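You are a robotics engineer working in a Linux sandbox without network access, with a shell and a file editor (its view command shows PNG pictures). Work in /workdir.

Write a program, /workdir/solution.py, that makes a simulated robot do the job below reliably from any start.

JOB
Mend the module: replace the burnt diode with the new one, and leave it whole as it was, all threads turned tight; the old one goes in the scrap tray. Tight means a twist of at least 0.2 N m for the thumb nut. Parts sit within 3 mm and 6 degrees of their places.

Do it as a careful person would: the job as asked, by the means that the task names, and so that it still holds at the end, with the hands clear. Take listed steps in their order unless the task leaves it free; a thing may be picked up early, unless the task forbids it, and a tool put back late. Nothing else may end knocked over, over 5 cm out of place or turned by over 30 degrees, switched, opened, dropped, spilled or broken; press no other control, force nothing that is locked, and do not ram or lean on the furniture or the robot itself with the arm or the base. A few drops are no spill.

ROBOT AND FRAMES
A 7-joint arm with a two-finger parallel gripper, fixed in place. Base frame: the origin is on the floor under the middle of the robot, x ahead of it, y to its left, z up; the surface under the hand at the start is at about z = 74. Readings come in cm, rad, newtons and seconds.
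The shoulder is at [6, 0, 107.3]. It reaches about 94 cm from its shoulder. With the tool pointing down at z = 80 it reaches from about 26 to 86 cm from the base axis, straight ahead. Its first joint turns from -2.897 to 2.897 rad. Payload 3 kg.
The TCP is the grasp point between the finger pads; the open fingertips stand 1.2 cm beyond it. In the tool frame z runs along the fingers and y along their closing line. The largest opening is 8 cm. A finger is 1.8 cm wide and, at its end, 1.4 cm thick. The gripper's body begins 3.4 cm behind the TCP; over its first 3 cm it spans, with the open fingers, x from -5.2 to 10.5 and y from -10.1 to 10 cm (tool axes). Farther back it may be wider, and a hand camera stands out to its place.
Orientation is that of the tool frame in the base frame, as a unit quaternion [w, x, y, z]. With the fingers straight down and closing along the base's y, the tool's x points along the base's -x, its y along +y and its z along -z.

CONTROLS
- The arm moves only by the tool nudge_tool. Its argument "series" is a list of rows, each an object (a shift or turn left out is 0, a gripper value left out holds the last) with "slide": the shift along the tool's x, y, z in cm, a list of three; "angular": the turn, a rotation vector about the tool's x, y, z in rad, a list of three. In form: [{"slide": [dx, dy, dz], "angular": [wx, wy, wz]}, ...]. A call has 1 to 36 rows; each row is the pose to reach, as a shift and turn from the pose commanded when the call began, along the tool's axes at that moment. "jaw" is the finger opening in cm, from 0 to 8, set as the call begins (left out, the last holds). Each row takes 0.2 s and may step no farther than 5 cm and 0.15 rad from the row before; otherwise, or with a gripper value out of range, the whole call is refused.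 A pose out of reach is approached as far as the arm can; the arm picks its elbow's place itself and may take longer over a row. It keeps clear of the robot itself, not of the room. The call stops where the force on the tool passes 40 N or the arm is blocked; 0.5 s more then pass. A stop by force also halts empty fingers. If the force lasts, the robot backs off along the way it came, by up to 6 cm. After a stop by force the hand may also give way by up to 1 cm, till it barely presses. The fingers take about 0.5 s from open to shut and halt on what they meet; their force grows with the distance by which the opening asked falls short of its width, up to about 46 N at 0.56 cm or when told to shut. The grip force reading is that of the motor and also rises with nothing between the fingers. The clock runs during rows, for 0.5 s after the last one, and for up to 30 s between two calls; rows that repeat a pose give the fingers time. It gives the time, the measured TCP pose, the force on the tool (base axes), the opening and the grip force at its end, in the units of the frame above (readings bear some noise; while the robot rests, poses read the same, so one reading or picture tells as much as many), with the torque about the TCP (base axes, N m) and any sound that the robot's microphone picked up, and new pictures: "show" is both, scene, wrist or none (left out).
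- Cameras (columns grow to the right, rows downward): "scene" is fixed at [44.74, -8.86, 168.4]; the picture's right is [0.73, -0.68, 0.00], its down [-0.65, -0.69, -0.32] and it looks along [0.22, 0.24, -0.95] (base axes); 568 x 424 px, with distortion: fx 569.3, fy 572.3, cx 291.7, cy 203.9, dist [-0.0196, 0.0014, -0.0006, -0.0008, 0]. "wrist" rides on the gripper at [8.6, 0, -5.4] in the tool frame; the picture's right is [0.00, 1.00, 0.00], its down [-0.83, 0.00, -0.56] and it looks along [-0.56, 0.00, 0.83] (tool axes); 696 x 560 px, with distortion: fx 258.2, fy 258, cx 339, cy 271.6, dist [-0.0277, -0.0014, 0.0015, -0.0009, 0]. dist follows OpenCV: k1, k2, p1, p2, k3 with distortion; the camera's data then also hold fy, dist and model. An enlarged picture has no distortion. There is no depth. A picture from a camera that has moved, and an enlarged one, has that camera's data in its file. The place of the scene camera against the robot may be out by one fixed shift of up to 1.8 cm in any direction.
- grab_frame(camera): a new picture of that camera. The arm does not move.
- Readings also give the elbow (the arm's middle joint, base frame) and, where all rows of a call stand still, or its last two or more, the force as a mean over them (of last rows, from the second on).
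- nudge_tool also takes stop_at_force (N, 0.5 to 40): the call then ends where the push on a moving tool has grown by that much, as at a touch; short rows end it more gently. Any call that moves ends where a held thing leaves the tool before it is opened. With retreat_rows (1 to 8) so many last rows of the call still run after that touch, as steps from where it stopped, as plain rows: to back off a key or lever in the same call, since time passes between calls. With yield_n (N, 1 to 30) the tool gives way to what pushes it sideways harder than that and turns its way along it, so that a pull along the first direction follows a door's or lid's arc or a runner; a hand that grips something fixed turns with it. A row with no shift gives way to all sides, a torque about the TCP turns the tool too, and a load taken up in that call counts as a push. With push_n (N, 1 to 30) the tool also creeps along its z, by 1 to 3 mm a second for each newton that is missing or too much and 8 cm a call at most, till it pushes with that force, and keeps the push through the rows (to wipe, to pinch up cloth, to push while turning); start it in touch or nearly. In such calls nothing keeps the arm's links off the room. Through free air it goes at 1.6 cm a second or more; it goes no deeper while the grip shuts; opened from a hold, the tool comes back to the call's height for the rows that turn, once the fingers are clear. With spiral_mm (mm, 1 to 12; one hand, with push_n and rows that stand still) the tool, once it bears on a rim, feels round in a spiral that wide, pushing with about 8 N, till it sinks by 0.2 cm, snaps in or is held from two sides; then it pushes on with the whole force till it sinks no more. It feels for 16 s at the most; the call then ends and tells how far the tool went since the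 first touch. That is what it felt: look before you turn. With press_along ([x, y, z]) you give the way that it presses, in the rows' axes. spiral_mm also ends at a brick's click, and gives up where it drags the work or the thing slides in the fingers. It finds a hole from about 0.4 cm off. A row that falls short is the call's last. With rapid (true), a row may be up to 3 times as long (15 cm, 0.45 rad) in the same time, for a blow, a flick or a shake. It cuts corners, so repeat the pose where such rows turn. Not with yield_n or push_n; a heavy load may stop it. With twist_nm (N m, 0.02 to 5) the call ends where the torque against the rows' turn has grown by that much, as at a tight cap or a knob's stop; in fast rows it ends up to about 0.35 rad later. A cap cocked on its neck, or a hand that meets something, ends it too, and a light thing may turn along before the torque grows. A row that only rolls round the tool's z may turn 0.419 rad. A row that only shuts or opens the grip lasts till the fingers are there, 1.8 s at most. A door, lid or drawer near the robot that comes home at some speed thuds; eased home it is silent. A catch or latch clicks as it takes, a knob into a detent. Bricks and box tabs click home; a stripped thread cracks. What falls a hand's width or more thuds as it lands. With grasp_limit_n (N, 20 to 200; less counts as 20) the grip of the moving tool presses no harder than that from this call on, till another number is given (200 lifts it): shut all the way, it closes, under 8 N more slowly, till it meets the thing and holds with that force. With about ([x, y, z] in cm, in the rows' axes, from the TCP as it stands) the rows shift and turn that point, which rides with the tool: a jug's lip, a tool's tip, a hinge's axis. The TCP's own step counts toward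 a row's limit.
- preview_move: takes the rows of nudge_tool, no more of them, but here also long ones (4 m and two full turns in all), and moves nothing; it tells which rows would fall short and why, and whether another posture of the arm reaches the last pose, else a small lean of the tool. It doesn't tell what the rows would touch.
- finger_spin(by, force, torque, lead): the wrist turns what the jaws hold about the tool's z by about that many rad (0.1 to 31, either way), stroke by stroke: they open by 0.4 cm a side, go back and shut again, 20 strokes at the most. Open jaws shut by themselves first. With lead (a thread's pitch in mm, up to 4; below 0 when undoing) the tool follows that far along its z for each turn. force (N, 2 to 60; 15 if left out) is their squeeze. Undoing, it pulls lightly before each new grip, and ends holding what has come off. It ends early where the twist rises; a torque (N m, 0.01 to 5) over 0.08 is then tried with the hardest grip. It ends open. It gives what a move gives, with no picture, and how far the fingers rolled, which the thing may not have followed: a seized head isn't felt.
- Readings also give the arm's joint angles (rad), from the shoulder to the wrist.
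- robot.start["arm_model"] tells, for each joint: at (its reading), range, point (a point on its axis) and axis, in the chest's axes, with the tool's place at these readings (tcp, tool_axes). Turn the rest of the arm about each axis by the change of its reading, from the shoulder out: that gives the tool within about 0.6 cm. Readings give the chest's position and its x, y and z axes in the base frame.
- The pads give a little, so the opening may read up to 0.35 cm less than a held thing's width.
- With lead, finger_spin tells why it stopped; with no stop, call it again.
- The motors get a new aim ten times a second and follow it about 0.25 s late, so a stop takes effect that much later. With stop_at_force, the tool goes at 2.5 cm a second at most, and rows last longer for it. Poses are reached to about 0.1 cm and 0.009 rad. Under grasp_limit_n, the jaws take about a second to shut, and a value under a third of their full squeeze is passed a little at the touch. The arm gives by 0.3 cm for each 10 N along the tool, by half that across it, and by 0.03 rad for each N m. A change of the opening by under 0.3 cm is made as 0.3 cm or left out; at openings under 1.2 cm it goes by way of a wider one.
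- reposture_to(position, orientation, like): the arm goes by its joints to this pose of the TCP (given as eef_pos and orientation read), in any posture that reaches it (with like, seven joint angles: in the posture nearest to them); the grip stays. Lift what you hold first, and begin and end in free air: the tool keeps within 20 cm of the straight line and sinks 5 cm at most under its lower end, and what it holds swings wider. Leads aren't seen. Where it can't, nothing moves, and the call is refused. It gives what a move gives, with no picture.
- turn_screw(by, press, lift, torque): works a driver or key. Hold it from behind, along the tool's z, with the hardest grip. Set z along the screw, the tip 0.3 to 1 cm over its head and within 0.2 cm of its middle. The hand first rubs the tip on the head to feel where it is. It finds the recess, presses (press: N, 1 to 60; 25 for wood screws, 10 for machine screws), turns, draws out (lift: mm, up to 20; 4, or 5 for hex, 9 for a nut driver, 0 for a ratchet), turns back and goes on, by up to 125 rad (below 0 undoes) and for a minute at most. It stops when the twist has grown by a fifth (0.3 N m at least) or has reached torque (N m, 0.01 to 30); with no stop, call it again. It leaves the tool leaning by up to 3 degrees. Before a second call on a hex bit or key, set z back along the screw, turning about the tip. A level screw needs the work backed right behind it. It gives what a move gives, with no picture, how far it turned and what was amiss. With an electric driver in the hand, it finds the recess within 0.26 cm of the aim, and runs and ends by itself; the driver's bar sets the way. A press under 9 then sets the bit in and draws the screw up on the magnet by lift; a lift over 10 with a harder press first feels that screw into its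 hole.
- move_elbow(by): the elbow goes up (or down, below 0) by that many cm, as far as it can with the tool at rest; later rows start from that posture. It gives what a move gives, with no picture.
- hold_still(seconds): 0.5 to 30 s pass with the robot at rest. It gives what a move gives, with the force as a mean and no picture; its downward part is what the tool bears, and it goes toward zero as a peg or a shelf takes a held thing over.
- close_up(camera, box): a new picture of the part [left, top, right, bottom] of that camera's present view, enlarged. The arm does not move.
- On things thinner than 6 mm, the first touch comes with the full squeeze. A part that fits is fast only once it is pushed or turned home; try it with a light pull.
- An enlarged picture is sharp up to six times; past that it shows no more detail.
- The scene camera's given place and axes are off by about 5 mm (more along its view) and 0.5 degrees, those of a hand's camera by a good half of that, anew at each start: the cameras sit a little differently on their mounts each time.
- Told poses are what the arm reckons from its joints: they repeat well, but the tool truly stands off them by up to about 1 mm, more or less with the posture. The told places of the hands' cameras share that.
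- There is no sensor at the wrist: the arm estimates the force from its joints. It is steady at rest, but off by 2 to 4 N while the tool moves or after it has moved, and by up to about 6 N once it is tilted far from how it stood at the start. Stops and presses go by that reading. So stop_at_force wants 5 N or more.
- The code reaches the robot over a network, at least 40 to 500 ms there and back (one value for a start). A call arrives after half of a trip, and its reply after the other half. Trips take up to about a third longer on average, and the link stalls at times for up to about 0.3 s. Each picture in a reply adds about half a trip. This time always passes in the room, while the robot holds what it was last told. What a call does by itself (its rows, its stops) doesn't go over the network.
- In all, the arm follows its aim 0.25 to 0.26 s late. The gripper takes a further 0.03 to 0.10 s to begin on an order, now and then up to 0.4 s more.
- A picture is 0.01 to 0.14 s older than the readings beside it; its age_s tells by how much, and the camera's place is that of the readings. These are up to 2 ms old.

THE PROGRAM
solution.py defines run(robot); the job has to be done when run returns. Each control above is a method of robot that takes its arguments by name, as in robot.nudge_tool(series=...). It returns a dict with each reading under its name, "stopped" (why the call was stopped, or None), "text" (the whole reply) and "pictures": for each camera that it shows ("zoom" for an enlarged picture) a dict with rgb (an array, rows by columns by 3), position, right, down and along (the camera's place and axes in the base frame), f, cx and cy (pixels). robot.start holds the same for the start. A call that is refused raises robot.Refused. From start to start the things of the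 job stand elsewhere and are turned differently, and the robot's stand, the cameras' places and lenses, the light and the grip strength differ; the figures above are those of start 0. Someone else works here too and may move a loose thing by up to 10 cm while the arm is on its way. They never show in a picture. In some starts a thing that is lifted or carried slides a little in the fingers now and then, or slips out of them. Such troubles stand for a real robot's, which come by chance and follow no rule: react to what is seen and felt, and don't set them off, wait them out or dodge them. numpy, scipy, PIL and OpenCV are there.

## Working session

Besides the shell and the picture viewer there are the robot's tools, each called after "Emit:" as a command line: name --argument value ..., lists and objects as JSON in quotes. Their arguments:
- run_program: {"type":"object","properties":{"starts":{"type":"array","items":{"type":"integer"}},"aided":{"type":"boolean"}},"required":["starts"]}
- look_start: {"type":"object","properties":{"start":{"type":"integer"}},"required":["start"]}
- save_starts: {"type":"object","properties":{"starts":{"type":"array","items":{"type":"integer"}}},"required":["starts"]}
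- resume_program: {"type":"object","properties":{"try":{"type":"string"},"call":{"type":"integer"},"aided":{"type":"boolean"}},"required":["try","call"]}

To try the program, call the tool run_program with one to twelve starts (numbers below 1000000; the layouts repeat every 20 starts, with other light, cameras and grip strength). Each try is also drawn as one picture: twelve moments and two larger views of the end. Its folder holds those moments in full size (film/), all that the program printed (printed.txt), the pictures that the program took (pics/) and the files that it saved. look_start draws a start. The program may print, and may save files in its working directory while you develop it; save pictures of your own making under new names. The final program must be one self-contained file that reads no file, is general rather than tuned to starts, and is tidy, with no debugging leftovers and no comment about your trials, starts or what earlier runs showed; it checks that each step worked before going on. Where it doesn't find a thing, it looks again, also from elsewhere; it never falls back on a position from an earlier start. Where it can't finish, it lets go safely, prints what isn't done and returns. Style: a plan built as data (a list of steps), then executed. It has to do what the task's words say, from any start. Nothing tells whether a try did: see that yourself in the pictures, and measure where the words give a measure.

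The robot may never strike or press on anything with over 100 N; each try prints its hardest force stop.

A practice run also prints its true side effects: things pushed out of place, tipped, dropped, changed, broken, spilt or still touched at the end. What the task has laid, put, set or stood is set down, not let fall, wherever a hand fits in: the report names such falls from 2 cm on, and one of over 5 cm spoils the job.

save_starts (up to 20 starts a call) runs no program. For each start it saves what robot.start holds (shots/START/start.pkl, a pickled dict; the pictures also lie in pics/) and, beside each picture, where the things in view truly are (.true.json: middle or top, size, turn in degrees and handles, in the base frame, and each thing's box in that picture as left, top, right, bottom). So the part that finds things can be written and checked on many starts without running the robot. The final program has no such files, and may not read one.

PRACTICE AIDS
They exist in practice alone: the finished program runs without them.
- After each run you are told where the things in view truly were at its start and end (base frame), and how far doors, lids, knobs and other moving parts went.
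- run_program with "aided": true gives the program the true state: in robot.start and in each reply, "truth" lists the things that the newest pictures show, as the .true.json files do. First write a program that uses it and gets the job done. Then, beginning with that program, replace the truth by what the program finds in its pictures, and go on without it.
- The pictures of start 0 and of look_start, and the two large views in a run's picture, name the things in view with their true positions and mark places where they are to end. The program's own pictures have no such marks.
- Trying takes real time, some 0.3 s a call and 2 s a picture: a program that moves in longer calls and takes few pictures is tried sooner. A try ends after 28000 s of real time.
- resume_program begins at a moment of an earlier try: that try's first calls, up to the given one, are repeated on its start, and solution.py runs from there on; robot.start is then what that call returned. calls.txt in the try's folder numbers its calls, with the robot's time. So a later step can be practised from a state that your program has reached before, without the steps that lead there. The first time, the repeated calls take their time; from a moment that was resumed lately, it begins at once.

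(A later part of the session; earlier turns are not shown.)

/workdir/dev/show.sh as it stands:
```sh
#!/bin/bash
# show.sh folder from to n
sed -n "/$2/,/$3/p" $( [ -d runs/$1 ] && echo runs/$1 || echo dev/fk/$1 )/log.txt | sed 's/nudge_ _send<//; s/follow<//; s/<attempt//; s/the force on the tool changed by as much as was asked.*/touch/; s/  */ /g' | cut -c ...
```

```bash
cd /workdir; cat src/c_vision.py; cat dev/rp.py; cat dev/s4.py; ls runs | tail -15; ls runs/028* | head -30
```

```text
# ---------------------------------------------------------------------------------------------
# Pictures
# ---------------------------------------------------------------------------------------------


def soft_step(values, middle, width):
    return np.tanh((values - middle) / width)


def guess_white(rgb):
    """How white paper may look in a picture, from the tint of its palest parts."""
    pixels = cv2.blur(rgb.astype(np.float32), (5, 5))[::4, ::4].reshape(-1, 3) + 1
    paleness = np.where(pixels.max(1) < 250, pixels.min(1), 0)
    palest = pixels[paleness >= np.percentile(paleness, 90)]
    return 190.0 * np.median(palest / palest[:, 1:2], axis=0)


class View:
    """A picture with its camera. Hiders are (pose, box) pairs that stand before the lens."""

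    def __init__(self, picture, white=175.0, mounting=np.eye(4), hiders=()):
        self.picture = picture
        self.rgb = (picture["rgb"] * (175.0 / white)).astype(np.float32)
        self.size = np.array(self.rgb.shape[1::-1])
        self.told = np.eye(4)
        axes = np.column_stack([picture[name] for name in ("right", "down", "along")])
        self.told[:3, :3] = Rotation.from_matrix(axes).as_matrix()
        self.told[:3, 3] = picture["position"]
        self.camera = self.told @ mounting
        self.focal = np.array([picture["f"], picture.get("fy", picture["f"])])
        self.centre = np.array([picture["cx"], picture["cy"]])
        self.distortion = picture.get("dist", np.zeros(5))
        self.hiders = list(hiders)

    @property
    def eye(self):
        return self.camera[:3, 3]

    def pixels(self, local):
        """Pixels of points given in the camera's frame."""
        flat = np.clip(local[..., :2] / np.maximum(local[..., 2:], 1e-3), -2.0, 2.0)
        x, y = flat[..., 0], flat[..., 1]
        k1, k2, p1, p2 = self.distortion[:4]
        r2 = x * x + y * y
        radial = 1 + k1 * r2 + k2 * r2 * r2
        bent = np.stack([x * radial + 2 * p1 * x * y + p2 * (r2 + 2 * x * x),
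                         y * radial + p1 * (r2 + 2 * y * y) + 2 * p2 * x * y], -1)
        return bent * self.focal + self.centre

    def project(self, points):
        return self.pixels(placed(inverse(self.camera), points))

    def holds(self, pixels, border=0):
        return ((pixels >= border) & (pixels <= self.size - 1 - border)).all(-1)

    def on_level(self, pixel, z):
        """Where the ray through a pixel meets a level plane, or None."""
        matrix = np.array([[self.focal[0], 0, self.centre[0]], [0, self.focal[1], self.centre[1]], [0, 0, 1]])
        flat = cv2.undistortPoints(np.array([[pixel]], float), matrix, np.array(self.distortion, float))
        ray = self.camera[:3, :3] @ (*flat[0, 0], 1.0)
        return self.eye + ray * (z - self.eye[2]) / ray[2] if ray[2] < -0.2 else None

    def scale_at(self, point):
        """Pixels for each cm at a point."""
        return self.focal[0] / max(placed(inverse(self.camera), point)[2], 1.0)

    def hidden(self, points, hiders=()):
        """Which points lie behind a box."""
        result = np.zeros(len(points), bool)
        for frame, box in [*self.hiders, *hiders]:
            back = inverse(frame)
            start = placed(back, points)
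            ray = placed(back, self.eye) - start
            ray = ray / length(ray, axis=1, keepdims=True) + 1e-9
            crossings = (box[:, None] + np.array([0.03, -0.03])[:, None, None] - start) / ray
            result |= crossings.max(0).min(1) > np.maximum(crossings.min(0).max(1), 0.05)
        return result

    def covered(self, boxes):
        """Which pixels lie within the outline of one of some (pose, box) pairs."""
        mask = np.zeros(self.rgb.shape[:2], np.uint8)
        for frame, box in boxes:
            local = placed(inverse(self.camera) @ frame, lattice(*np.linspace(*box, 5).T))
            if (local[:, 2] > 0.5).sum() > 2:
                pixels = self.pixels(local[local[:, 2] > 0.5])
                cv2.fillConvexPoly(mask, cv2.convexHull(np.rint(pixels).astype(np.int32)), 1)
        return mask > 0

    @cached_property
    def colours(self):
        """By name, how well each pixel suits a colour, from -1 to 1; 0 where it is hidden."""
        smooth = cv2.GaussianBlur(self.rgb, (0, 0), 0.9)
        red, green, blue = np.moveaxis(np.log(smooth + 6), -1, 0)
        level = smooth.max(-1)
        warmth, yellowness = red - blue, 2 * green - red - blue
        neutral = soft_step(0.2, np.abs(warmth), 0.06)
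        gold = np.minimum(soft_step(warmth, 0.8, 0.12), soft_step(yellowness, 0.25, 0.1))
        dark = np.min([soft_step(76, level, 12), -gold, soft_step(0.45, warmth * (level / 50) ** 2, 0.1)], 0)
        burnt = np.minimum(soft_step(red - green, 0.33, 0.06), soft_step(0.1, yellowness, 0.1))
        colours = {
            "gold": gold,
            "not gold": -gold,
            "table": np.min([soft_step(warmth, 0.25, 0.06), -gold, -dark], 0),
            "pale": np.minimum(neutral, soft_step(level, 85, 15)),
            "metal": np.minimum(neutral, soft_step(level, 30, 8)),
            "stripe": np.minimum(soft_step(0.35, np.abs(warmth), 0.08), soft_step(level, 55, 12)),
            "dark": dark,
            "blue": np.minimum(soft_step(-warmth, 0.55, 0.12), soft_step(level, 60, 12)),
            "burnt": burnt,
            "scorched": np.maximum(burnt, dark),
        }
        shown = ~self.covered(self.hiders)
        return {name: value * shown for name, value in colours.items()}

    def read(self, image, pixels, *layers):
        """The values of an image of this picture's size at some pixels; 0 outside it."""
        column, row = np.moveaxis(np.clip(np.rint(pixels).astype(int), 0, self.size - 1), -1, 0)
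        return image[(*layers, row, column)] * self.holds(pixels)

    def colour_at(self, name, pixels):
        return self.read(self.colours[name], pixels)


class Clues(View):
    """A picture's colours and edges, less those that some things at known places account for."""
    WAYS = 8

    def __init__(self, view, things):
        vars(self).update(vars(view), colours=dict(view.colours), nearnesses={})
        for name, likes in (("gold", ["gold"]), ("dark", ["dark", "scorched"])):
            known = self.covered((thing.frame, box) for thing in things if thing.kind.colour in likes
                                 for box in thing.kind.coloured or [thing.kind.bounds])
            self.colours[name] = np.minimum(self.colours[name], np.where(known, 0.3, 1.0))
        self.colours["scorched"] = np.maximum(self.colours["burnt"], self.colours["dark"])
        edges, ways = self._edges()
        edges &= np.take_along_axis(self._outlines(things), np.rint(ways[None]).astype(int) % self.WAYS, 0)[0] == 0
        layers = [edges & (np.abs((ways - way + self.WAYS / 2) % self.WAYS - self.WAYS / 2) < 0.76)
                  for way in range(self.WAYS)]
        self.gaps = np.array([cv2.distanceTransform(np.uint8(~layer), cv2.DIST_L2, 3) for layer in layers])

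    def way_of(self, runs):
        """The directions of lines in the picture, counted in eighths of a half turn."""
        return np.arctan2(runs[..., 1], runs[..., 0]) * self.WAYS / np.pi

    def _edges(self):
        """Which pixels lie on an edge that stands out of the grain, and which way it runs there."""
        grey = cv2.GaussianBlur(self.rgb.mean(2), (0, 0), 1.2)
        slopes = np.array([cv2.Sobel(grey, cv2.CV_32F, *order) for order in ((1, 0), (0, 1))])
        faintest = 2 * np.median(np.hypot(*slopes)) + 0.064 * (grey + 25)
        edges = cv2.Canny(*np.int16(100 * slopes / faintest), 100, 200, L2gradient=True) > 0
        return edges & ~self.covered(self.hiders), self.way_of(np.dstack([-slopes[1], slopes[0]]))

    def _outlines(self, things):
        """For each direction, 1 at the pixels near which one of the things has an edge that runs so."""
        layers = np.zeros((self.WAYS, *self.rgb.shape[:2]), np.uint8)
        for thing in things:
            for shape in (thing.kind.shape, thing.kind.details):
                middles = placed(thing.frame, shape.points)
                ends = [self.project(placed(thing.frame, shape.points + side * shape.spans)) for side in (-0.5, 0.5)]
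                shown = self.holds(ends[0], -100) & ~self.hidden(middles, [(thing.frame, box) for box in shape.boxes])
                for middle, start, end in zip(middles[shown], *np.rint(ends).astype(int)[:, shown].tolist()):
                    way = int(np.floor(self.way_of(np.subtract(end, start))))
                    for layer in (way % self.WAYS, (way + 1) % self.WAYS):
                        cv2.line(layers[layer], start, end, 1, max(4, int(0.35 * self.scale_at(middle))))
        return layers

    def nearness(self, width):
        """For each direction, how near each pixel is to an edge that runs so, less the mean of all directions."""
        width = max(round(width), 1.5)
        if width not in self.nearnesses:
            near = 1 / (1 + (self.gaps / width) ** 2)
            self.nearnesses[width] = near - 0.8 * near.mean(0)
        return self.nearnesses[width]


# ---------------------------------------------------------------------------------------------
# Fitting a shape's edges to pictures
# ---------------------------------------------------------------------------------------------


class EdgeScan:
    """The edges that a picture shows on short lines across a shape's visible edges."""

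    def __init__(self, view, shape, local, reach, hiders):
        frame = view.camera @ local
        world = placed(frame, shape.points)
        sight = view.eye - world
        sight /= length(sight, axis=1, keepdims=True)
        shown = shape.shown(sight @ frame[:3, :3])
        pixels = view.pixels(placed(local, shape.points))
        along = view.pixels(placed(local, shape.points + 0.02 * shape.directions)) - pixels
        self.scale = view.focal[0] / np.maximum(placed(local, shape.points)[:, 2], 1.0)
        keep = shown & view.holds(pixels, 5) & (length(along, axis=1) > 0.004 * self.scale)
        keep[keep] = ~view.hidden(world[keep], [*hiders, *((frame, box) for box in shape.boxes)])
        self.view, self.points, self.start = view, shape.points[keep], pixels[keep]
        self.scale = float(np.median(self.scale[keep])) if keep.any() else 1.0
        along = along[keep] / length(along[keep], axis=1, keepdims=True)
        self.across = along[:, ::-1] * (1, -1)
        self.half = int(np.clip(reach * self.scale, 6, 160)) + 4
        self.strength = self.position = np.zeros((0, 2 * self.half + 1))
        if keep.any():
            self._read(along)

    def _read(self, along):
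        steps = np.arange(-self.half, self.half + 1)
        lines = self.start[:, None] + steps[None, :, None] * self.across[:, None]
        profile = np.mean([cv2.remap(self.view.rgb, (lines + side * along[:, None]).astype(np.float32), None,
                                     cv2.INTER_LINEAR, borderMode=cv2.BORDER_REPLICATE)
                           for side in np.linspace(-3, 3, 5)], 0)
        slope = length(ndimage.gaussian_filter1d(profile, 1.1, axis=1, order=1), axis=2)
        contrast = slope / (ndimage.uniform_filter1d(profile.mean(2), 9, axis=1) + 25)
        before, after = np.roll(slope, 1, 1), np.roll(slope, -1, 1)
        peak = (slope >= before) & (slope > after) & (contrast > 0.022)
        self.strength = np.where(peak, contrast ** 2 / (contrast ** 2 + 0.05 ** 2), 0.0)
        self.position = steps + 0.5 * (before - after) / np.minimum(before - 2 * slope + after, -1e-6)

    def offsets(self, local):
        """How far across its line each sample falls with the shape at this pose, in pixels."""
        return ((self.view.pixels(placed(local, self.points)) - self.start) * self.across).sum(1)

    def blurred(self, width):
        """Edge strength along each line, each edge spread over a width given in cm."""
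        spread = max(width * self.scale, 1.2)
        steps = np.arange(-int(2 * spread), int(2 * spread) + 1)
        fall = -(steps / spread)[None] ** 2 / 2
        return np.exp(ndimage.grey_dilation(np.log(self.strength + 1e-3), structure=fall))

    def nearest(self, offsets, width):
        """For each sample, the miss to the edge that suits it best, and the weight of that match."""
        misses = np.where(self.strength > 0, self.position - offsets[:, None], 1e3)
        weights = self.strength / (1 + (misses / max(width * self.scale, 1.0)) ** 2) ** 2
        best = (np.arange(len(offsets)), weights.argmax(1))
        return misses[best], weights[best]


def fit_edges(sightings, spread, hiders=()):
    """Find the numbers that lay the shapes' edges on the pictures' edges.

    A sighting is (view, shape, placing); placing(numbers) is the shape's pose in the camera's frame.
    Each number starts at 0 and may be out by about its spread. Gives the numbers and the share of
    the visible edges that were found.
    """
    spread = np.array(spread, float)
    free = np.flatnonzero(spread)
    numbers = np.zeros(len(spread))

    def scanned(reach):
        scans = [(EdgeScan(view, shape, placing(numbers), reach, hiders), placing)
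                 for view, shape, placing in sightings]
        return [(scan, placing) for scan, placing in scans if len(scan.points)]

    def slopes(scan, placing):
        here = scan.offsets(placing(numbers))
        steps = np.diag(spread)[free] * 1e-3
        return here, np.column_stack([(scan.offsets(placing(numbers + step)) - here) * 1e3 for step in steps])

    def doubt(scans):
        return max(np.percentile(length(slopes(*pair)[1], axis=1), 80) / pair[0].scale for pair in scans)

    scans = scanned(0.1)
    if sum(len(scan.points) for scan, _ in scans) < 12:
        return numbers, 0.0
    reach = doubt(scans)
    scans = scanned(2.2 * reach)
    numbers[free] = spread[free] * best_match([(scan, slopes(scan, placing)[1]) for scan, placing in scans], reach)
    share = 0.0
    for width in (0.08, 0.04, 0.025):
        scans = scanned(4 * width)
        for _ in range(4 if scans else 0):
            stiffness, pull, found = np.eye(len(free)), -numbers[free] / spread[free], []
            for scan, placing in scans:
                here, slope = slopes(scan, placing)
                misses, weights = scan.nearest(here, width)
                found.append(weights > 0.12)
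                weighted = slope.T * weights / max(width * scan.scale, 1.0) ** 2
                stiffness += weighted @ slope
                pull += weighted @ misses
            numbers[free] += spread[free] * np.linalg.solve(stiffness, pull)
            share = np.concatenate(found).mean()
    return numbers, share


def best_match(scans, reach):
    """Search, from coarse to fine, for the change (in spreads) that puts the most samples on edges."""
    random = np.random.default_rng(0)
    count = scans[0][1].shape[1]
    trials = random.uniform(-1.3, 1.3, (4000, count))
    for step in 0.25 * 0.55 ** np.arange(6):
        score = -(trials ** 2).sum(1) * 0.01 * sum(len(slope) for _, slope in scans) / count
        for scan, slope in scans:
            every = max(1, len(slope) // 250)
            strength = scan.blurred(max(step * reach * 0.6, 0.02))[::every]
            columns = np.clip(np.rint(trials @ slope[::every].T).astype(int) + scan.half, 0, 2 * scan.half)
            score += every * strength[np.arange(len(strength)), columns].sum(1)
        best = trials[np.argsort(-score)[:40]]
        trials = np.vstack([best, np.repeat(best, 40, 0) + random.normal(0, step * 0.6, (1600, count))])
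    return best[0]


def fit_pose(views, shape, guess, spread, hiders=(), pivot=None):
    """The pose near a guess at which a shape suits the pictures, and the share of edges found.

    The spread is of shifts along and turns about the axes of the pivot: level ones if none is given.
    """
    pivot = shift(*guess[:3, 3]) if pivot is None else pivot
    rest = inverse(pivot) @ guess
    sightings = [(view, shape, lambda numbers, base=inverse(view.camera) @ pivot: nudged(base, numbers) @ rest)
                 for view in views]
    numbers, share = fit_edges(sightings, spread, hiders)
    return nudged(pivot, numbers) @ rest, share


def fit_simplest(views, shape, guess, spreads, hiders=(), pivot=None):
    """Of fits with more and more freedom, the first that is about as good as any."""
    fits = [fit_pose(views, shape, guess, spread, hiders, pivot) for spread in spreads]
    best = max(share for _, share in fits)
    return next(fit for fit in fits if fit[1] > best - 0.08)


# ---------------------------------------------------------------------------------------------
# Searching
# ---------------------------------------------------------------------------------------------


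def blobs(view, kind, z):
    """Where on a level plane the picture has spots of a kind's colour and size."""
    mask = cv2.morphologyEx((view.colours[kind.colour] > 0.01).astype(np.uint8), cv2.MORPH_CLOSE, np.ones((2, 2)))
    _, _, stats, centres = cv2.connectedComponentsWithStats(mask)
    spots = []
    for count, centre in zip(stats[1:, cv2.CC_STAT_AREA], centres[1:]):
        point = view.on_level(centre, z) if count >= 10 else None
        if point is not None:
            local = placed(inverse(view.camera), point)
            area = count / view.scale_at(point) ** 2 * local[2] / length(local)
            if kind.area[0] <= area <= kind.area[1]:
                spots.append(point)
    return spots


def colour_score(views, shape, frames, most=np.inf):
    """For each of many poses, how well the shape's colours suit the pictures, from -1 to 1."""
    every = int(sum(len(patch[1]) for patch in shape.patches) / most) + 1
    total, weight = 0.0, 1e-6
    for view in views:
        for colour, points, normal, area in shape.patches:
            world = carried(frames, points[len(points[:every]) // 2::every])
            sight = view.eye - world.mean(1)
            facing = (frames[:, :3, :3] @ normal * sight).sum(1) / length(sight, axis=1)
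            shown = area * len(points) * np.maximum(facing, 0)
            if shown.any():
                total += shown * view.colour_at(colour, view.project(world)).mean(1)
                weight += shown
    return total / weight


def edge_score(clues, shape, frames, width, most):
    """For each of many poses, the share of the shape's edges that pictures show within about a width."""
    some = slice(None, None, int(len(shape.points) / most) + 1)
    total, count = 0.0, 1e-6
    for view in clues:
        local = np.float32(inverse(view.camera) @ frames)
        points, ends = (carried(local, np.float32(shape.points + step * shape.directions)[some]) for step in (0, 0.1))
        sight = -local[:, None, :3, 3] @ local[:, :3, :3]
        shown = shape.shown(sight / length(sight, axis=2, keepdims=True), some)
        ways = np.rint(view.way_of(ends * points[..., 2:] - points * ends[..., 2:])).astype(int) % view.WAYS
        nearness = view.nearness(width * view.scale_at(np.median(frames[:, :3, 3], 0)))
        total += (shown * view.read(nearness, view.pixels(points), ways)).sum(1)
        count += shown.sum(1)
    return total / count


def likeness(clues, shape, frames, width, most=np.inf):
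    """Edges and colours together, judged by so many points at most."""
    return np.concatenate([edge_score(clues, shape, some, width, most) + 0.3 * colour_score(clues, shape, some, most / 2)
                           for some in np.split(frames, range(2000, len(frames), 2000))])


def best_apart(kind, frames, scores, count):
    """Of many poses of a thing, the best few that differ from each other."""
    frames = frames[np.argsort(-scores)[:3000]]
    marks = carried(frames, np.diag(kind.bounds[1] * (kind is not NUT, 0, 1)))
    chosen, left = [], np.ones(len(frames), bool)
    while left.any() and len(chosen) < count:
        chosen.append(left.argmax())
        left &= length(marks - marks[chosen[-1]], axis=2).max(1) > 1.0
    return frames[chosen]


def breed(kind, frames, score):
    """From many poses of a thing, work towards the few that score best. Gives them, the best first."""
    random, size, centre = np.random.default_rng(0), np.ptp(kind.bounds, axis=0), shift(*kind.bounds.mean(0))
    spread = np.array([0.7, 0.7, 0.7, *1.75 / np.hypot(np.roll(size, 1), np.roll(size, 2))])
    step = 0.25 + 0.025 * size[0]
    tilts = random.normal(0, 2 * step, (len(frames), 6)) * spread * (0, 0, 0, 1, 1, 1)
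    frames = np.vstack([frames, frames @ centre @ poses(tilts) @ inverse(centre)])
    frames = best_apart(kind, frames, score(frames, step, 80), 60)
    for count in (40, 30, 20, 12, 8, 6, 5, 4):
        changes = random.normal(0, step, (100, 6)) * spread * (random.random((100, 6)) < 0.6)
        trials = frames[:, None] @ centre @ poses(np.vstack([np.zeros(6), changes])) @ inverse(centre)
        scores = score(trials.reshape(-1, 4, 4), 0.7 * step, 150).reshape(len(frames), -1)
        frames = best_apart(kind, trials[np.arange(len(trials)), scores.argmax(1)], scores.max(1), count)
        step *= 0.75
    return frames


def search_colours(views, shape, place, spread, lying=np.eye(4), trials=1000):
    """The best level pose within a spread of a place (both x, y, z, yaw), and its score."""
    random = np.random.default_rng(0)
    spread = np.array(spread, float)
    places = place + random.uniform(-1, 1, (trials, 4)) * spread
    for step in 0.15 * 0.5 ** np.arange(5):
        scores = colour_score(views, shape, level_poses(places) @ lying)
        best = places[np.argsort(-scores)[:10]]
        places = np.vstack([best, np.repeat(best, 15, 0) + random.normal(0, step, (150, 4)) * spread])
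    return level_poses(best[:1])[0] @ lying, scores.max()


"""replay a recorded run: job=replay(run,ncalls)"""
import sys; sys.path.insert(0,'/workdir/dev')
import dl
from dl import *
class Stop(BaseException): pass
class Replay:
    class Refused(Exception): pass
    def __init__(s,run,upto):
        s.calls=pickle.load(open(f'/workdir/runs/{run}/calls.pkl','rb')); s.P=sorted(glob.glob(f'/workdir/runs/{run}/pics/*.png')); s.n=0; s.upto=upto
        s.start=s.full(s.calls[0][2])
    def full(s,rep):
        return {**rep,'pictures':{c:{**p,'rgb':cv2.imread(s.P[p['no']])[...,::-1].copy()} for c,p in rep.get('pictures',{}).items()}}
    def __getattr__(s,name):
        def call(**kw):
            if s.n>=s.upto: raise Stop
            s.n+=1; nm,_,rep=s.calls[s.n]; assert nm==name,(s.n,nm,name); return s.full(rep)
        return call
def replay(run,upto):
    r=Replay(run,upto); job=Job(r); job.robot=r
    try:
        for step in PLAN: carry_out(job,step,(Trouble,))
    except Stop: pass
    return job
from dd import *
from s1 import err
def one(r):
    b,t=bench_of(r); e=Eyes.__new__(Eyes); e.bench=b; e.module=b.module; t0=time.process_time(); p=t.middle*(1,1,0)+75*UP
    G=e._guesses(t,views(r,'mid'),p,10); s=r['id'][:12].ljust(13)+' '.join('%.2f:%.1f'%(sc,err(r,t.kind,T)[0]) for T,sc in G)
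    near=[T for T,sc in G if err(r,t.kind,T)[0]<1.5]
    t1=time.process_time()
    if near:
        got=[]; import builtins
        ok=e._identify(t,views(r,'close'),near[0]); s+=f" -> {ok} "+'d%.2f t%.1f'%err(r,t.kind,t.frame)+(' MOUNT' if t.base else '')
        for V in views(r,'close'): im=overlay(V,[(t.kind.shape,t.frame)],e.hiders(t))
        if ok:
            s+=' sh %.2f lk %.2f'%(fit_pose(views(r,'close'),t.kind.shape,t.frame,(.01,0,0,0,0,0),e.hiders(t))[1],likeness([Clues(v,b.standing(t)) for v in views(r,'close')],t.kind.shape,t.frame[None],0.1)[0])
            try: g=b.plan_grip(t); s+=f' grip w{g.width} o{g.opening:.1f} lean {lean_of(g.tool):.2f} y{g.tool[2,1]:.2f} c{g.cost:.1f}'
            except Trouble: s+=' NOGRIP'
            r['found']=t.frame
    return s+f' {t1-t0:.0f}+{time.process_time()-t1:.0f}s',r.get('found')
if __name__=='__main__':
    import multiprocessing as mp
    cv2.setNumThreads(0)
    D=drops('020*')+[r for r in drops('019*') if r['name']!='lid' or r['id'][4]=='0'][:int(sys.argv[1])]
    with mp.Pool(2) as p: R=p.map(one,D)
    for s,_ in R: print(s)
    pickle.dump([f for _,f in R],open('found.pkl','wb'))
028_start130
028_start131
028_start132
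028_start133
028_start134
029_start127
030_start127
031_start127
032_start127
033_start127
034_start127
035_start127
036_start127
037_start118
038_start122
runs/028_start118:
calls.pkl
calls.txt
film
film.png
log.txt
pics
printed.txt
solution.py

runs/028_start126:
calls.pkl
calls.txt
film
film.png
log.txt
pics
printed.txt
solution.py

runs/028_start127:
calls.pkl
calls.txt
film
film.png
log.txt
pics
printed.txt
solution.py
```

```bash
cd /workdir; cat runs/028_start133/printed.txt | tail -25; dev/show.sh 028_start133 "DROP burnt" "XXXX" 90 190
```

```text
0s survey the table: END plan {'put the burnt diode in': 6, 'put the heat sink back': 20, 'put the lid back': 15}
345s put the burnt diode in the s:   trouble: induced drop
388s put the burnt diode in the s:   trouble: the fingers missed the burnt diode
524s put the burnt diode in the s:   trouble: the burnt diode does not stay in one place
660s put the burnt diode in the s:   trouble: the burnt diode does not stay in one place
756s put the burnt diode in the s:   trouble: the fingers missed the burnt diode
806s put the burnt diode in the s:   trouble: the burnt diode is stuck
810s put the burnt diode in the s: Not done: put the burnt diode in the scrap tray; plug in the new diode; put the heat sink back; put the lid back; screw the second thumb nut on tight; screw the first thumb nut on tight
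813s put the burnt diode in the s: END cpu 123s
[ 342.7 #130] !!!! DROP burnt diode [35.13 49.27 80.22]
[ 344.1 #131] _dfollow 2 {'jaw': 2.62} [35.13 49.27 80.2 ] F [0.6, -1.7, -0.1] w 2.62 0.1 q7 -0.881
[ 345.3 #132] _dfollow 2 {} [35.13 49.26 82.01] F [-0.1, -1.1, 1.5] w 2.62 0.0 q7 -0.902
[ 345.3 #132] >>>> trouble: induced drop
[ 345.3 #132] put burnt diode lose<recover [ 35.15 49.22 79.2 -0.24 0. -48.67] err [1.05 0.83 4.05] yaw -0.7 tilt 74
[ 346.6 #133] set_jaw<let_go 2 {'jaw': 3.92} [35.13 49.28 82.03] F [0.4, -1.1, 1.4] w 3.91 0.1 q7 -0.902
[ 349.0 #134] _dfollow 8 {} [35.1 49.29 85.96] F [0.6, -1.9, 1.1] w 3.91 0.0 q7 -0.949
[ 353.2 #135] _dfollow 17 {'jaw': 8.0} [35.17 49.27 86.56] F [1.8, -0.6, 1.6] w 7.99 0.0 q7 0.731
[ 357.4 #137] _dfollow 14 {'jaw': 8.0} [35.16 49.23 86.52] F [0.2, -1.0, 0.4] w 7.99 0.1 q7 -0.632
[ 364.3 #139] _dfollow 14 {'jaw': 8.0} [34.12 48.41 85.46] F [0.7, -1.9, 1.6] w 7.99 0.1 q7 0.742
[ 368.3 #141] _dfollow 14 {'jaw': 8.0} [34.14 48.39 85.44] F [1.3, -0.2, 0.2] w 7.99 0.1 q7 -0.628
[ 368.3 #142] fit _identify<find<locate pic [33, 34] share 0.88 change [ 0.01 0. -0.04 0.16 1.95 -0.25] 0.1s
[ 368.3 #142] fit _identify<find<locate pic [33, 34] share 0.52 change [-0.03 -0.01 -0. -0. 0. 0.23] 0.1s
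[ 368.3 #142] fit _identify<find<locate pic [33, 34] share 0.74 change [ 0.01 -0.01 -0.01 0.91 1.34 0.18] 0.1s
[ 368.3 #142] fit _identify<find<locate pic [33, 34] share 0.48 change [-0.02 -0.01 0. -0. 0. 0.66] 0.1s
[ 368.3 #142] fit _identify<find<locate pic [33, 34] share 0.31 change [-0.01 0.1 0.11 -0.02 -1.03 11.54] 0.1s
[ 368.3 #142] fit _identify<find<locate pic [33, 34] share 0.33 change [ -0.15 -0.17 -0.24 5.39 -19.83 -0.82] 0.1s
[ 368.3 #142] put burnt diode note<_identify<find [ 35.1 49.21 76.16 70.47 -31.26 -41.38] err [ 0.02 -0.06 0. ] yaw -0.4 tilt 74
[ 375.1 #143] _dfollow 8 {'jaw': np.float64(6.2)} [34.03 48.38 81.49] F [1.0, -0.7, -0.3] w 6.19 0.1 q7 -0.899
[ 375.1 #144] fit fit_simplest<_fit_loose<check pic [35] share 0.89 change [-0.01 -0.01 -0. 0. -0. -0.02] 0.0s
[ 375.1 #144] put burnt diode check<pick<bring [ 35.09 49.2 76.16 70.46 -31.27 -41.39] err [ 0.02 -0.06 0. ] yaw -0.4 tilt 74
[ 378.5 #145] _dfollow 2 {'jaw': np.float64(4.2)} [34.08 48.46 81.5 ] F [0.9, -1.3, -0.1] w 4.18 0.1 q7 -0.899
[ 379.7 #146] _dfollow 2 {} [34.09 48.46 81.51] F [0.8, -1.0, -0.1] w 4.18 0.0 q7 -0.899
[ 383.0 #147] _dfollow 13 {'stop_at_force': 6.0} [34.06 48.38 77.49] F [0.7, -2.3, 0.4] w 4.18 0.0 q7 -0.852
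[ 384.3 #148] set_jaw<seize 2 {'jaw': 0} [34. 48.32 77.76] F [-2.1, -6.7, 5.7] w 1.7 37.7 q7 -0.862 MISS [-0.06 -0.1 0.25]
[ 384.3 #148] put burnt diode lose<seize<pick [ 35.09 49.2 76.16 70.46 -31.27 -41.39] err [-0.18 -0.16 0.1 ] yaw -0.4 tilt 85
[ 386.1 #149] set_jaw<let_go 2 {'jaw': np.float64(4.2)} [33.99 48.31 77.76] F [0.8, -1.8, -1.1] w 4.18 0.1 q7 -0.86 MISS [-0.07 -0.11 0.25]
[ 388.5 #150] _dfollow 8 {} [34.11 48.38 81.49] F [0.3, -3.1, 0.4] w 4.18 0.0 q7 -0.906 MISS [ 0.04 -0.03 -0.19]
[ 388.5 #150] >>>> trouble: the fingers missed the burnt diode
[ 389.8 #151] set_jaw<let_go 2 {'jaw': 5.4799999999999995} [34.11 48.39 81.48] F [0.3, -3.1, 0.6] w 5.47 0.1 q7 -0.906 MISS [ 0.04 -0.02 -0.2 ]
[ 392.2 #152] _dfollow 8 {} [34.16 48.43 85.51] F [0.6, -2.8, 1.0] w 5.47 0.0 q7 -0.958
[ 396.4 #153] _dfollow 17 {'jaw': 8.0} [33.67 47.94 86.43] F [1.3, -1.3, 0.4] w 7.99 0.0 q7 0.731
[ 400.3 #155] _dfollow 14 {'jaw': 8.0} [33.69 47.94 86.47] F [-0.1, -1.9, 1.4] w 7.99 0.1 q7 -0.644
[ 407.4 #157] _dfollow 14 {'jaw': 8.0} [34.32 48.45 85.48] F [0.0, -1.2, 1.4] w 7.99 0.0 q7 0.744
[ 411.4 #159] _dfollow 14 {'jaw': 8.0} [34.31 48.43 85.51] F [-0.3, -2.3, 1.0] w 7.99 0.0 q7 -0.625
[ 411.4 #160] fit _identify<find<locate pic [38, 39] share 0.79 change [-0.01 -0.02 -0. 1.65 -0.53 -0.28] 0.1s
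[ 411.4 #160] fit _identify<find<locate pic [38, 39] share 0.53 change [-0.08 -0.01 0. -0. 0. -0.73] 0.1s
[ 411.4 #160] fit _identify<find<locate pic [38, 39] share 0.69 change [-0.01 -0.01 -0.02 0.55 0.9 -0.42] 0.1s
[ 411.4 #160] fit _identify<find<locate pic [38, 39] share 0.44 change [-0.09 -0.01 0. 0. 0. -0.83] 0.1s
[ 411.4 #160] fit _identify<find<locate pic [38, 39] share 0.46 change [ 0. 0.11 -0.11 -0.39 1.09 0.02] 0.1s
[ 411.4 #160] fit _identify<find<locate pic [38, 39] share 0.34 change [-0.07 -0.14 0.15 -0.21 4.46 4.86] 0.1s
[ 411.4 #160] put burnt diode note<_identify<find [ 35.32 49.32 76.38 82.01 -36.32 -38.99] err [ 0.01 -0.07 0.04] yaw -0.5 tilt 85
[ 418.4 #161] _dfollow 9 {'jaw': np.float64(6.2)} [33.98 48.17 81.36] F [1.2, -3.1, 1.4] w 6.19 0.0 q7 -0.857
[ 418.4 #162] fit fit_simplest<_fit_loose<check pic [40] share 0.88 change [ 0. 0.01 -0. -0. 0. -0.47] 0.0s
[ 423.2 #163] _dfollow 18 {'jaw': 8.0} [33.81 48.03 86.53] F [1.0, -1.4, 0.6] w 7.99 0.1 q7 0.723
[ 427.2 #165] _dfollow 14 {'jaw': 8.0} [33.86 47.99 86.48] F [-0.2, -2.8, 0.7] w 7.99 0.0 q7 -0.665
[ 434.2 #167] _dfollow 14 {'jaw': 8.0} [34.36 48.39 85.49] F [1.4, -2.3, 1.3] w 7.99 0.1 q7 0.719
[ 438.2 #169] _dfollow 14 {'jaw': 8.0} [34.37 48.45 85.38] F [1.2, -2.2, 1.4] w 7.99 0.1 q7 -0.632
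[ 438.2 #170] fit _identify<find<locate pic [43, 44] share 0.81 change [-0.02 -0. 0. -0.96 1.96 1.1 ] 0.1s
[ 438.2 #170] fit _identify<find<locate pic [43, 44] share 0.56 change [-0.07 -0.01 0. -0. -0. -0.55] 0.1s
[ 438.2 #170] fit _identify<find<locate pic [43, 44] share 0.72 change [-0.01 -0.01 0.05 -2.2 3.63 0.48] 0.1s
[ 438.2 #170] fit _identify<find<locate pic [43, 44] share 0.48 change [-0.07 -0.01 0. 0. 0. -0.29] 0.1s
[ 438.2 #170] fit _identify<find<locate pic [43, 44] share 0.33 change [-0.03 -0.03 -0.01 3.37 -1.15 -2.48] 0.1s
[ 438.2 #170] fit _identify<find<locate pic [43, 44] share 0.31 change [ 0.12 -0.14 0.21 -3.43 -9.03 -21.16] 0.1s
[ 438.2 #170] put burnt diode note<_identify<find [ 35.32 49.34 76.39 82.14 -36.46 -38.99] err [ 0.01 -0.06 0.04] yaw -0.6 tilt 85
[ 445.0 #171] _dfollow 8 {'jaw': np.float64(6.2)} [34.12 48.32 81.39] F [0.4, -1.6, 0.7] w 6.19 0.0 q7 -0.986
[ 445.0 #172] fit fit_simplest<_fit_loose<check pic [45] share 0.88 change [ 0.01 -0.02 0. -0. 0. -0.44] 0.0s
[ 449.9 #173] _dfollow 18 {'jaw': 8.0} [33.77 47.98 86.5 ] F [0.6, -1.4, 1.8] w 7.99 0.0 q7 0.712
[ 453.9 #175] _dfollow 14 {'jaw': 8.0} [33.85 48.02 86.58] F [-0.5, -2.0, 1.6] w 7.99 0.0 q7 -0.67
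[ 460.9 #177] _dfollow 14 {'jaw': 8.0} [34.39 48.4 85.45] F [-0.1, -2.2, 0.7] w 7.99 0.1 q7 0.712
[ 464.9 #179] _dfollow 14 {'jaw': 8.0} [34.34 48.45 85.45] F [-0.9, -1.8, 0.4] w 7.99 0.1 q7 -0.642
[ 464.9 #180] fit _identify<find<locate pic [48, 49] share 0.80 change [ 0. -0. 0.02 0.25 -1.6 0.56] 0.1s
[ 464.9 #180] fit _identify<find<locate pic [48, 49] share 0.50 change [-0.08 -0.01 0. 0. -0. -0.44] 0.1s
[ 464.9 #180] fit _identify<find<locate pic [48, 49] share 0.67 change [ 0. -0.02 0.03 -0.53 -0.67 1.18] 0.1s
[ 464.9 #180] fit _identify<find<locate pic [48, 49] share 0.45 change [-0.07 0. 0. 0. -0. -1.56] 0.1s
[ 464.9 #180] fit _identify<find<locate pic [48, 49] share 0.28 change [ 0.04 0.08 0.09 -3.21 -8.47 -17.35] 0.1s
[ 464.9 #180] fit _identify<find<locate pic [48, 49] share 0.29 change [ 0.03 -0.07 -0.07 4.02 -13.3 0.44] 0.1s
[ 464.9 #180] put burnt diode note<_identify<find [ 35.32 49.32 76.42 82.56 -36.91 -38.72] err [ 0.01 -0.07 0.06] yaw -0.6 tilt 85
[ 471.7 #181] _dfollow 8 {'jaw': np.float64(6.2)} [34.39 48.41 81.48] F [0.0, -2.8, -0.3] w 6.19 0.0 q7 -0.904
[ 471.7 #182] fit fit_simplest<_fit_loose<check pic [50] share 0.86 change [ 0.01 -0.01 0. 0. 0. -0.65] 0.0s
[ 476.4 #183] _dfollow 17 {'jaw': 8.0} [33.75 47.98 86.59] F [1.3, -2.3, 1.7] w 7.99 0.1 q7 0.709
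[ 480.4 #185] _dfollow 14 {'jaw': 8.0} [33.79 47.99 86.57] F [0.4, -0.9, -0.4] w 7.99 0.1 q7 -0.674
[ 487.3 #187] _dfollow 14 {'jaw': 8.0} [34.34 48.42 85.5 ] F [-1.0, -0.7, 1.1] w 7.99 0.1 q7 0.703
[ 491.3 #189] _dfollow 14 {'jaw': 8.0} [34.32 48.46 85.46] F [0.0, -2.9, 1.7] w 7.99 0.1 q7 -0.661
[ 491.3 #190] fit _identify<find<locate pic [53, 54] share 0.85 change [-0.04 -0.03 -0.04 -4.01 4.91 -0.42] 0.1s
[ 491.3 #190] fit _identify<find<locate pic [53, 54] share 0.54 change [-0.07 0.01 0. 0. 0. 0.41] 0.1s
[ 491.3 #190] fit _identify<find<locate pic [53, 54] share 0.71 change [-0.02 -0.01 0.03 -1.76 2.96 0.25] 0.1s
[ 491.3 #190] fit _identify<find<locate pic [53, 54] share 0.48 change [-0.07 -0.01 0. -0. 0. 0.07] 0.1s
[ 491.3 #190] fit _identify<find<locate pic [53, 54] share 0.45 change [ 0.16 -0.3 -0.14 7.97 20.2 4.31] 0.1s
[ 491.3 #190] fit _identify<find<locate pic [53, 54] share 0.46 change [-0.29 0.17 0. -0. -0. -1.08] 0.1s
[ 491.3 #190] fit _identify<find<locate pic [53, 54] share 0.39 change [ 0.13 -0.18 -0.17 -0.83 25.38 2.59] 0.1s
[ 491.3 #190] fit _identify<find<locate pic [53, 54] share 0.35 change [-0.29 0.08 0. -0. 0. 0.02] 0.1s
[ 491.3 #190] put burnt diode note<_identify<find [ 35.31 49.29 76.18 76.41 -34.69 -40.7 ] err [-0. -0.08 -0.03] yaw -1.3 tilt 85
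[ 497.9 #191] _dfollow 8 {'jaw': np.float64(6.2)} [33.96 48.12 81.31] F [0.1, -1.8, 0.9] w 6.19 0.0 q7 -0.86
[ 497.9 #192] fit fit_simplest<_fit_loose<check pic [55] share 0.86 change [-0.02 -0.01 0. 0. -0. 0.87] 0.1s
[ 502.6 #193] _dfollow 17 {'jaw': 8.0} [33.86 48. 86.56] F [0.8, -3.2, 0.5] w 7.99 0.1 q7 0.688
[ 506.5 #195] _dfollow 14 {'jaw': 8.0} [33.87 48.01 86.51] F [1.5, -2.3, -0.1] w 7.99 0.1 q7 -0.7
[ 513.4 #197] _dfollow 14 {'jaw': 8.0} [34.33 48.47 85.47] F [-0.6, -1.6, 1.1] w 7.99 0.0 q7 0.698
[ 517.4 #199] _dfollow 14 {'jaw': 8.0} [34.33 48.5 85.46] F [1.1, -0.9, 0.2] w 7.99 0.1 q7 -0.686
[ 517.4 #200] fit _identify<find<locate pic [58, 59] share 0.83 change [-0.03 -0.02 -0.03 0.37 1.62 -0.07] 0.1s
```

```bash
cd /workdir; export OMP_NUM_THREADS=1 OPENBLAS_NUM_THREADS=1; cat dev/pv.py; python dev/pv.py 028_start133 2 0.8 33 34 38 39; dev/show.sh 028_start133 "756.* trouble: the fingers missed" "XXXX" 90 190 | grep -v "fit _identify" | tail -40
```

```text
"""pv.py run cols scale n n n : tile the numbered pictures of a run"""
import sys; sys.path.insert(0,'/workdir/dev')
from dl import *
def pics(run): return sorted(glob.glob(f'/workdir/runs/{run}/pics/*.png'))
if __name__=='__main__':
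    ims=[]
    for a in sys.argv[4:]:
        run,n=(a.split(':') if ':' in a else (sys.argv[1],a)); f=pics(run)[int(n)]; im=cv2.imread(f); im=(255*(im/255)**0.75).astype(np.uint8)
        cv2.putText(im,f'{run[4:]}:{n}',(5,25),0,0.8,(0,0,255),2); ims.append(im)
    tile(ims,int(sys.argv[2]),float(sys.argv[3]))
[ 756.4 #292] >>>> trouble: the fingers missed the burnt diode
[ 757.8 #293] set_jaw<let_go 2 {'jaw': 5.4799999999999995} [34.08 48.17 81.38] F [-0.2, -1.9, 0.5] w 5.47 0.1 q7 -0.944 MISS [ 0. 0.05 -0.17]
[ 760.1 #294] _dfollow 8 {} [33.85 47.94 85.38] F [0.7, -2.8, 1.1] w 5.47 0.1 q7 -0.981
[ 764.3 #295] _dfollow 17 {'jaw': 8.0} [33.81 47.99 86.48] F [-0.1, -2.5, 0.8] w 7.96 0.2 q7 0.618
[ 768.3 #297] _dfollow 14 {'jaw': 8.0} [33.79 48.01 86.47] F [0.2, -1.2, 1.5] w 7.96 0.1 q7 -0.796
[ 775.1 #299] _dfollow 14 {'jaw': 8.0} [34.46 48.65 85.43] F [-0.3, -1.9, 1.5] w 7.96 0.1 q7 0.586
[ 779.2 #301] _dfollow 14 {'jaw': 8.0} [34.54 48.63 85.49] F [1.8, -0.2, -0.1] w 7.96 0.0 q7 -0.78
[ 779.2 #302] put burnt diode note<_identify<find [ 35.6 49.6 76.36 80.46 -37.19 -41.02] err [-0.04 -0.16 0.05] yaw -0.5 tilt 85
[ 785.8 #303] _dfollow 8 {'jaw': np.float64(5.9)} [34.3 48.91 81.44] F [0.8, -1.8, 1.7] w 5.88 0.1 q7 -0.916
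[ 785.8 #304] fit fit_simplest<_fit_loose<check pic [105] share 0.91 change [-0.02 -0.03 -0. 0. 0. -0.16] 0.0s
[ 785.8 #304] put burnt diode check<pick<bring [ 35.59 49.56 76.36 80.42 -37.31 -41.15] err [-0.05 -0.19 0.05] yaw -0.7 tilt 85
[ 788.9 #305] _dfollow 2 {'jaw': np.float64(3.9)} [34.3 48.91 81.45] F [0.9, -1.9, 1.7] w 3.88 0.0 q7 -0.916
[ 790.0 #306] _dfollow 2 {} [34.3 48.91 81.45] F [1.0, -1.9, 1.7] w 3.88 0.2 q7 -0.916
[ 793.4 #307] _dfollow 13 {'stop_at_force': 6.0} [34.41 48.95 77.51] F [-0.3, -2.7, 1.4] w 3.88 0.1 q7 -0.89
[ 794.7 #308] set_jaw<seize 2 {'jaw': 0} [34.42 48.97 77.5 ] F [0.5, -1.5, 2.1] w 2.72 37.7 q7 -0.899
[ 794.7 #308] put burnt diode seize<pick<bring hand [ 35.73 49.45 76.48 82.81 -45.24 -45.43] err [ 0.09 -0.06 0.05] yaw -8.0 tilt 85
[ 796.9 #309] _dfollow 7 {} [34.42 48.98 79.94] F [1.3, -2.0, -11.2] w 1.7 38.4 q7 -0.901
[ 799.2 #310] _dfollow 10 {'stop_at_force': 6.0} [34.33 48.89 78.04] F [-2.3, -2.8, -11.0] w 1.7 38.1 q7 -0.887 stopped in row 8: touch
[ 801.0 #311] _dfollow 4 {'stop_at_force': 6.0} [34.36 48.97 77.83] F [-0.1, -2.1, -11.7] w 1.7 37.5 q7 -0.885 stopped in row 4: touch
[ 802.5 #312] _dfollow 3 {'stop_at_force': 6.0} [34.35 48.96 77.83] F [0.0, -1.5, -11.0] w 1.7 38.1 q7 -0.883 stopped in row 3: touch
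[ 802.5 #312] put burnt diode lose<lift<seize [ 35.67 49.42 76.8 82.34 -45.85 -46.03] err [-0.29 -0.18 0.38] yaw 0.2 tilt 85
[ 803.8 #313] set_jaw<let_go 2 {'jaw': 3.0} [34.36 48.96 77.85] F [-0.5, -0.7, 0.1] w 2.99 0.1 q7 -0.881
[ 806.1 #314] _dfollow 8 {} [34.34 48.93 81.8 ] F [1.3, -1.6, 1.9] w 2.99 0.0 q7 -0.906
[ 806.1 #314] >>>> trouble: the burnt diode is stuck
[ 807.5 #315] set_jaw<let_go 2 {'jaw': 4.29} [34.33 48.95 81.81] F [0.6, -2.0, 1.4] w 4.28 0.1 q7 -0.906
[ 809.8 #316] _dfollow 8 {} [34.29 48.9 85.74] F [-0.6, -1.1, 0.5] w 4.28 0.1 q7 -0.935
[ 809.8 #316] >>>> Not done: put the burnt diode in the scrap tray; plug in the new diode; put the heat sink back; put the lid back; screw the second thumb nut on tight; screw the first thum
[ 813.0 #317] _dfollow 12 {'jaw': 8.0} [27.38 39.11 99. ] F [0.7, -1.7, -0.2] w 7.99 0.1 q7 -1.014
[ 813.0 #317] mounting [ 0.26 0.16 0.12 -0.04 -0.25 0.23] {'scene': array([191.97, 190. , 180.74], dtype=float32), 'wrist': array([155.5, 153.5, 143. ])}
[ 813.0 #317] >>>> END cpu 123s
```

View /workdir/dev/t.png

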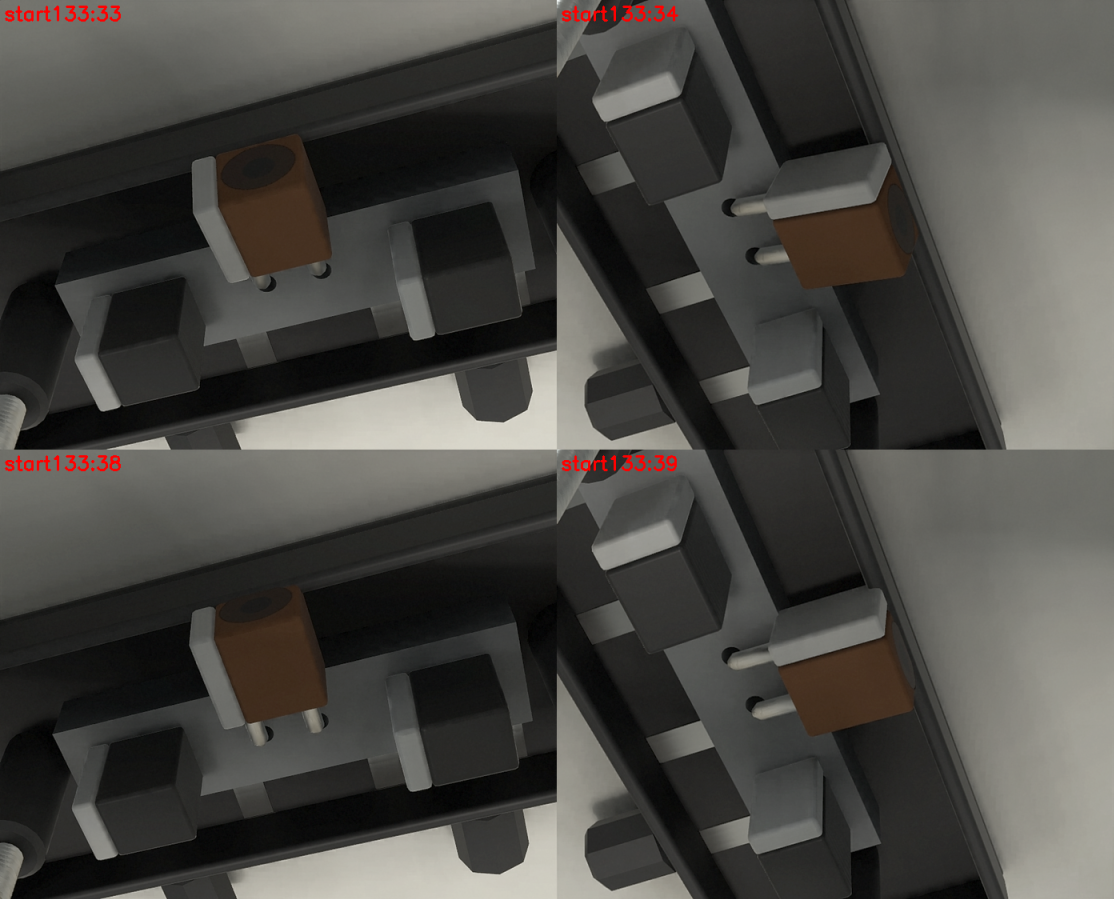

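```bash
cd /workdir/dev; export OMP_NUM_THREADS=1 OPENBLAS_NUM_THREADS=1; cat dl.py | head -40; cat dd.py | head -60; cat ed.py; python pv.py 028_start133 2 0.7 35 40 45 105
```

```text
import sys, glob, json, pickle, os, time
import numpy as np, cv2
np.set_printoptions(precision=3, suppress=True, linewidth=200)
def source(upto='z'):
    return ''.join(open(f).read() for f in sorted(glob.glob('/workdir/src/*.py')) if os.path.basename(f)[0]<=upto)
exec(compile(source(),'src','exec'),globals())
def pic(path):
    path=path[:-4] if path.endswith('.png') else path
    d=json.load(open(path+'.json')); d['rgb']=cv2.imread(path+'.png')[...,::-1].copy(); return d
def overlay(view,items,hiders=(),k=1):
    im=np.clip(255*(view.rgb/255)**0.7,0,255).astype(np.uint8)[...,::-1].copy()
    if k!=1: im=cv2.resize(im,None,fx=k,fy=k,interpolation=cv2.INTER_CUBIC)
    for shape,T in items:
        s=EdgeScan(view,shape,inverse(view.camera)@T,0.1,hiders)
        if not len(s.points): continue
        m,w=s.nearest(np.zeros(len(s.points)),0.025)
        for p,ww in zip(s.start,w):
            cv2.circle(im,tuple(np.rint(((p+.5)*k-.5)*8).astype(int).tolist()),9,(0,255,0) if ww>0.12 else (0,0,255),-1,cv2.LINE_AA,3)
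    return im
def tile(ims,cols,sc=1,out='/workdir/dev/t.png'):
    H=max(i.shape[0] for i in ims); W=max(i.shape[1] for i in ims); rows=(len(ims)+cols-1)//cols
    M=np.zeros((rows*H,cols*W,3),np.uint8)
    for k,i in enumerate(ims): M[k//cols*H:k//cols*H+i.shape[0],k%cols*W:k%cols*W+i.shape[1]]=i
    cv2.imwrite(out,cv2.resize(M,None,fx=sc,fy=sc,interpolation=cv2.INTER_AREA))
def tp(x,y,yaw,z=74): return shift(x,y,z)@spin(np.radians(yaw))
def fit_dims(make,p0,obs,rounds=(0.15,0.08,0.04,0.025,0.025),hiders=()):
    """obs: list of (view, pose); make(**p)->Shape"""
    keys=list(p0); p=np.array([p0[k] for k in keys],float)
    mk=lambda p: make(**dict(zip(keys,p)))
    for w in rounds:
      for it in range(2):
        sh=mk(p); A=np.eye(len(p))*1.0; b=np.zeros(len(p)); fs=[]
        ds=[]
        for k in range(len(p)):
            e=np.eye(len(p))[k]*1e-5; ds.append((mk(p+e).points-sh.points)/1e-5)
        for v,T in obs:
            L=inverse(v.camera)@T; s=EdgeScan(v,sh,L,4*w,hiders)
            if not len(s.points): continue
            idx=[np.flatnonzero((sh.points==q).all(1))[0] for q in s.points]
            m,wt=s.nearest(np.zeros(len(idx)),w); fs.append((wt>.12).mean())
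import sys; sys.path.insert(0,'/workdir/dev')
from dl import *
def drops(pattern='0[12][09]_*'):
    out=[]
    for f in sorted(glob.glob(f'/workdir/runs/{pattern}/drops.pkl')):
        run=os.path.dirname(f); P=sorted(glob.glob(run+'/pics/*.png'))
        for r in pickle.load(open(f,'rb')): r['run']=run; r['P']=P; r['id']=run[-12:].split('/')[-1].replace('start','')+' '+r['name']; out.append(r)
    return out
def views(r,k): return [View(pic(r['P'][v['no']]),r['white'],r['mounting'],v['hiders']) for v in r[k]]
class A: frame=np.eye(4); opening=8
def bench_of(r):
    b=Bench(A()); b.module.put(r['things']['module'][0])
    for n,(T,m) in r['things'].items():
        if n!='module': b[n].put(T,b.module if m else None)
    t=b[r['name']]; t.local=r['last']; t.seat=r['seat']; return b,t
if __name__=='__main__':
    D=drops('020*'); ims=[]
    for r in D:
        im=cv2.imread(r['P'][r[sys.argv[1]][0]['no']]); im=(255*(im/255)**0.75).astype(np.uint8); cv2.putText(im,r['id'],(5,35),0,1.2,(0,0,255),3); ims.append(im)
    tile(ims,6,0.36)
def sub(f,a,b):
    f=f if '/' in f else [x for x in __import__('glob').glob('/workdir/src/*.py') if x.split('/')[-1].startswith(f)][0]
    s=open(f).read(); assert s.count(a)==1,(f,s.count(a),a); open(f,'w').write(s.replace(a,b))
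def between(f,start,end,new):
    f=f if '/' in f else [x for x in __import__('glob').glob('/workdir/src/*.py') if x.split('/')[-1].startswith(f)][0]
    s=open(f).read(); assert s.count(start)==1,(f,s.count(start),start); i=s.index(start); j=s.index(end,i+1) if end else len(s); open(f,'w').write(s[:i]+new+s[j:])
```

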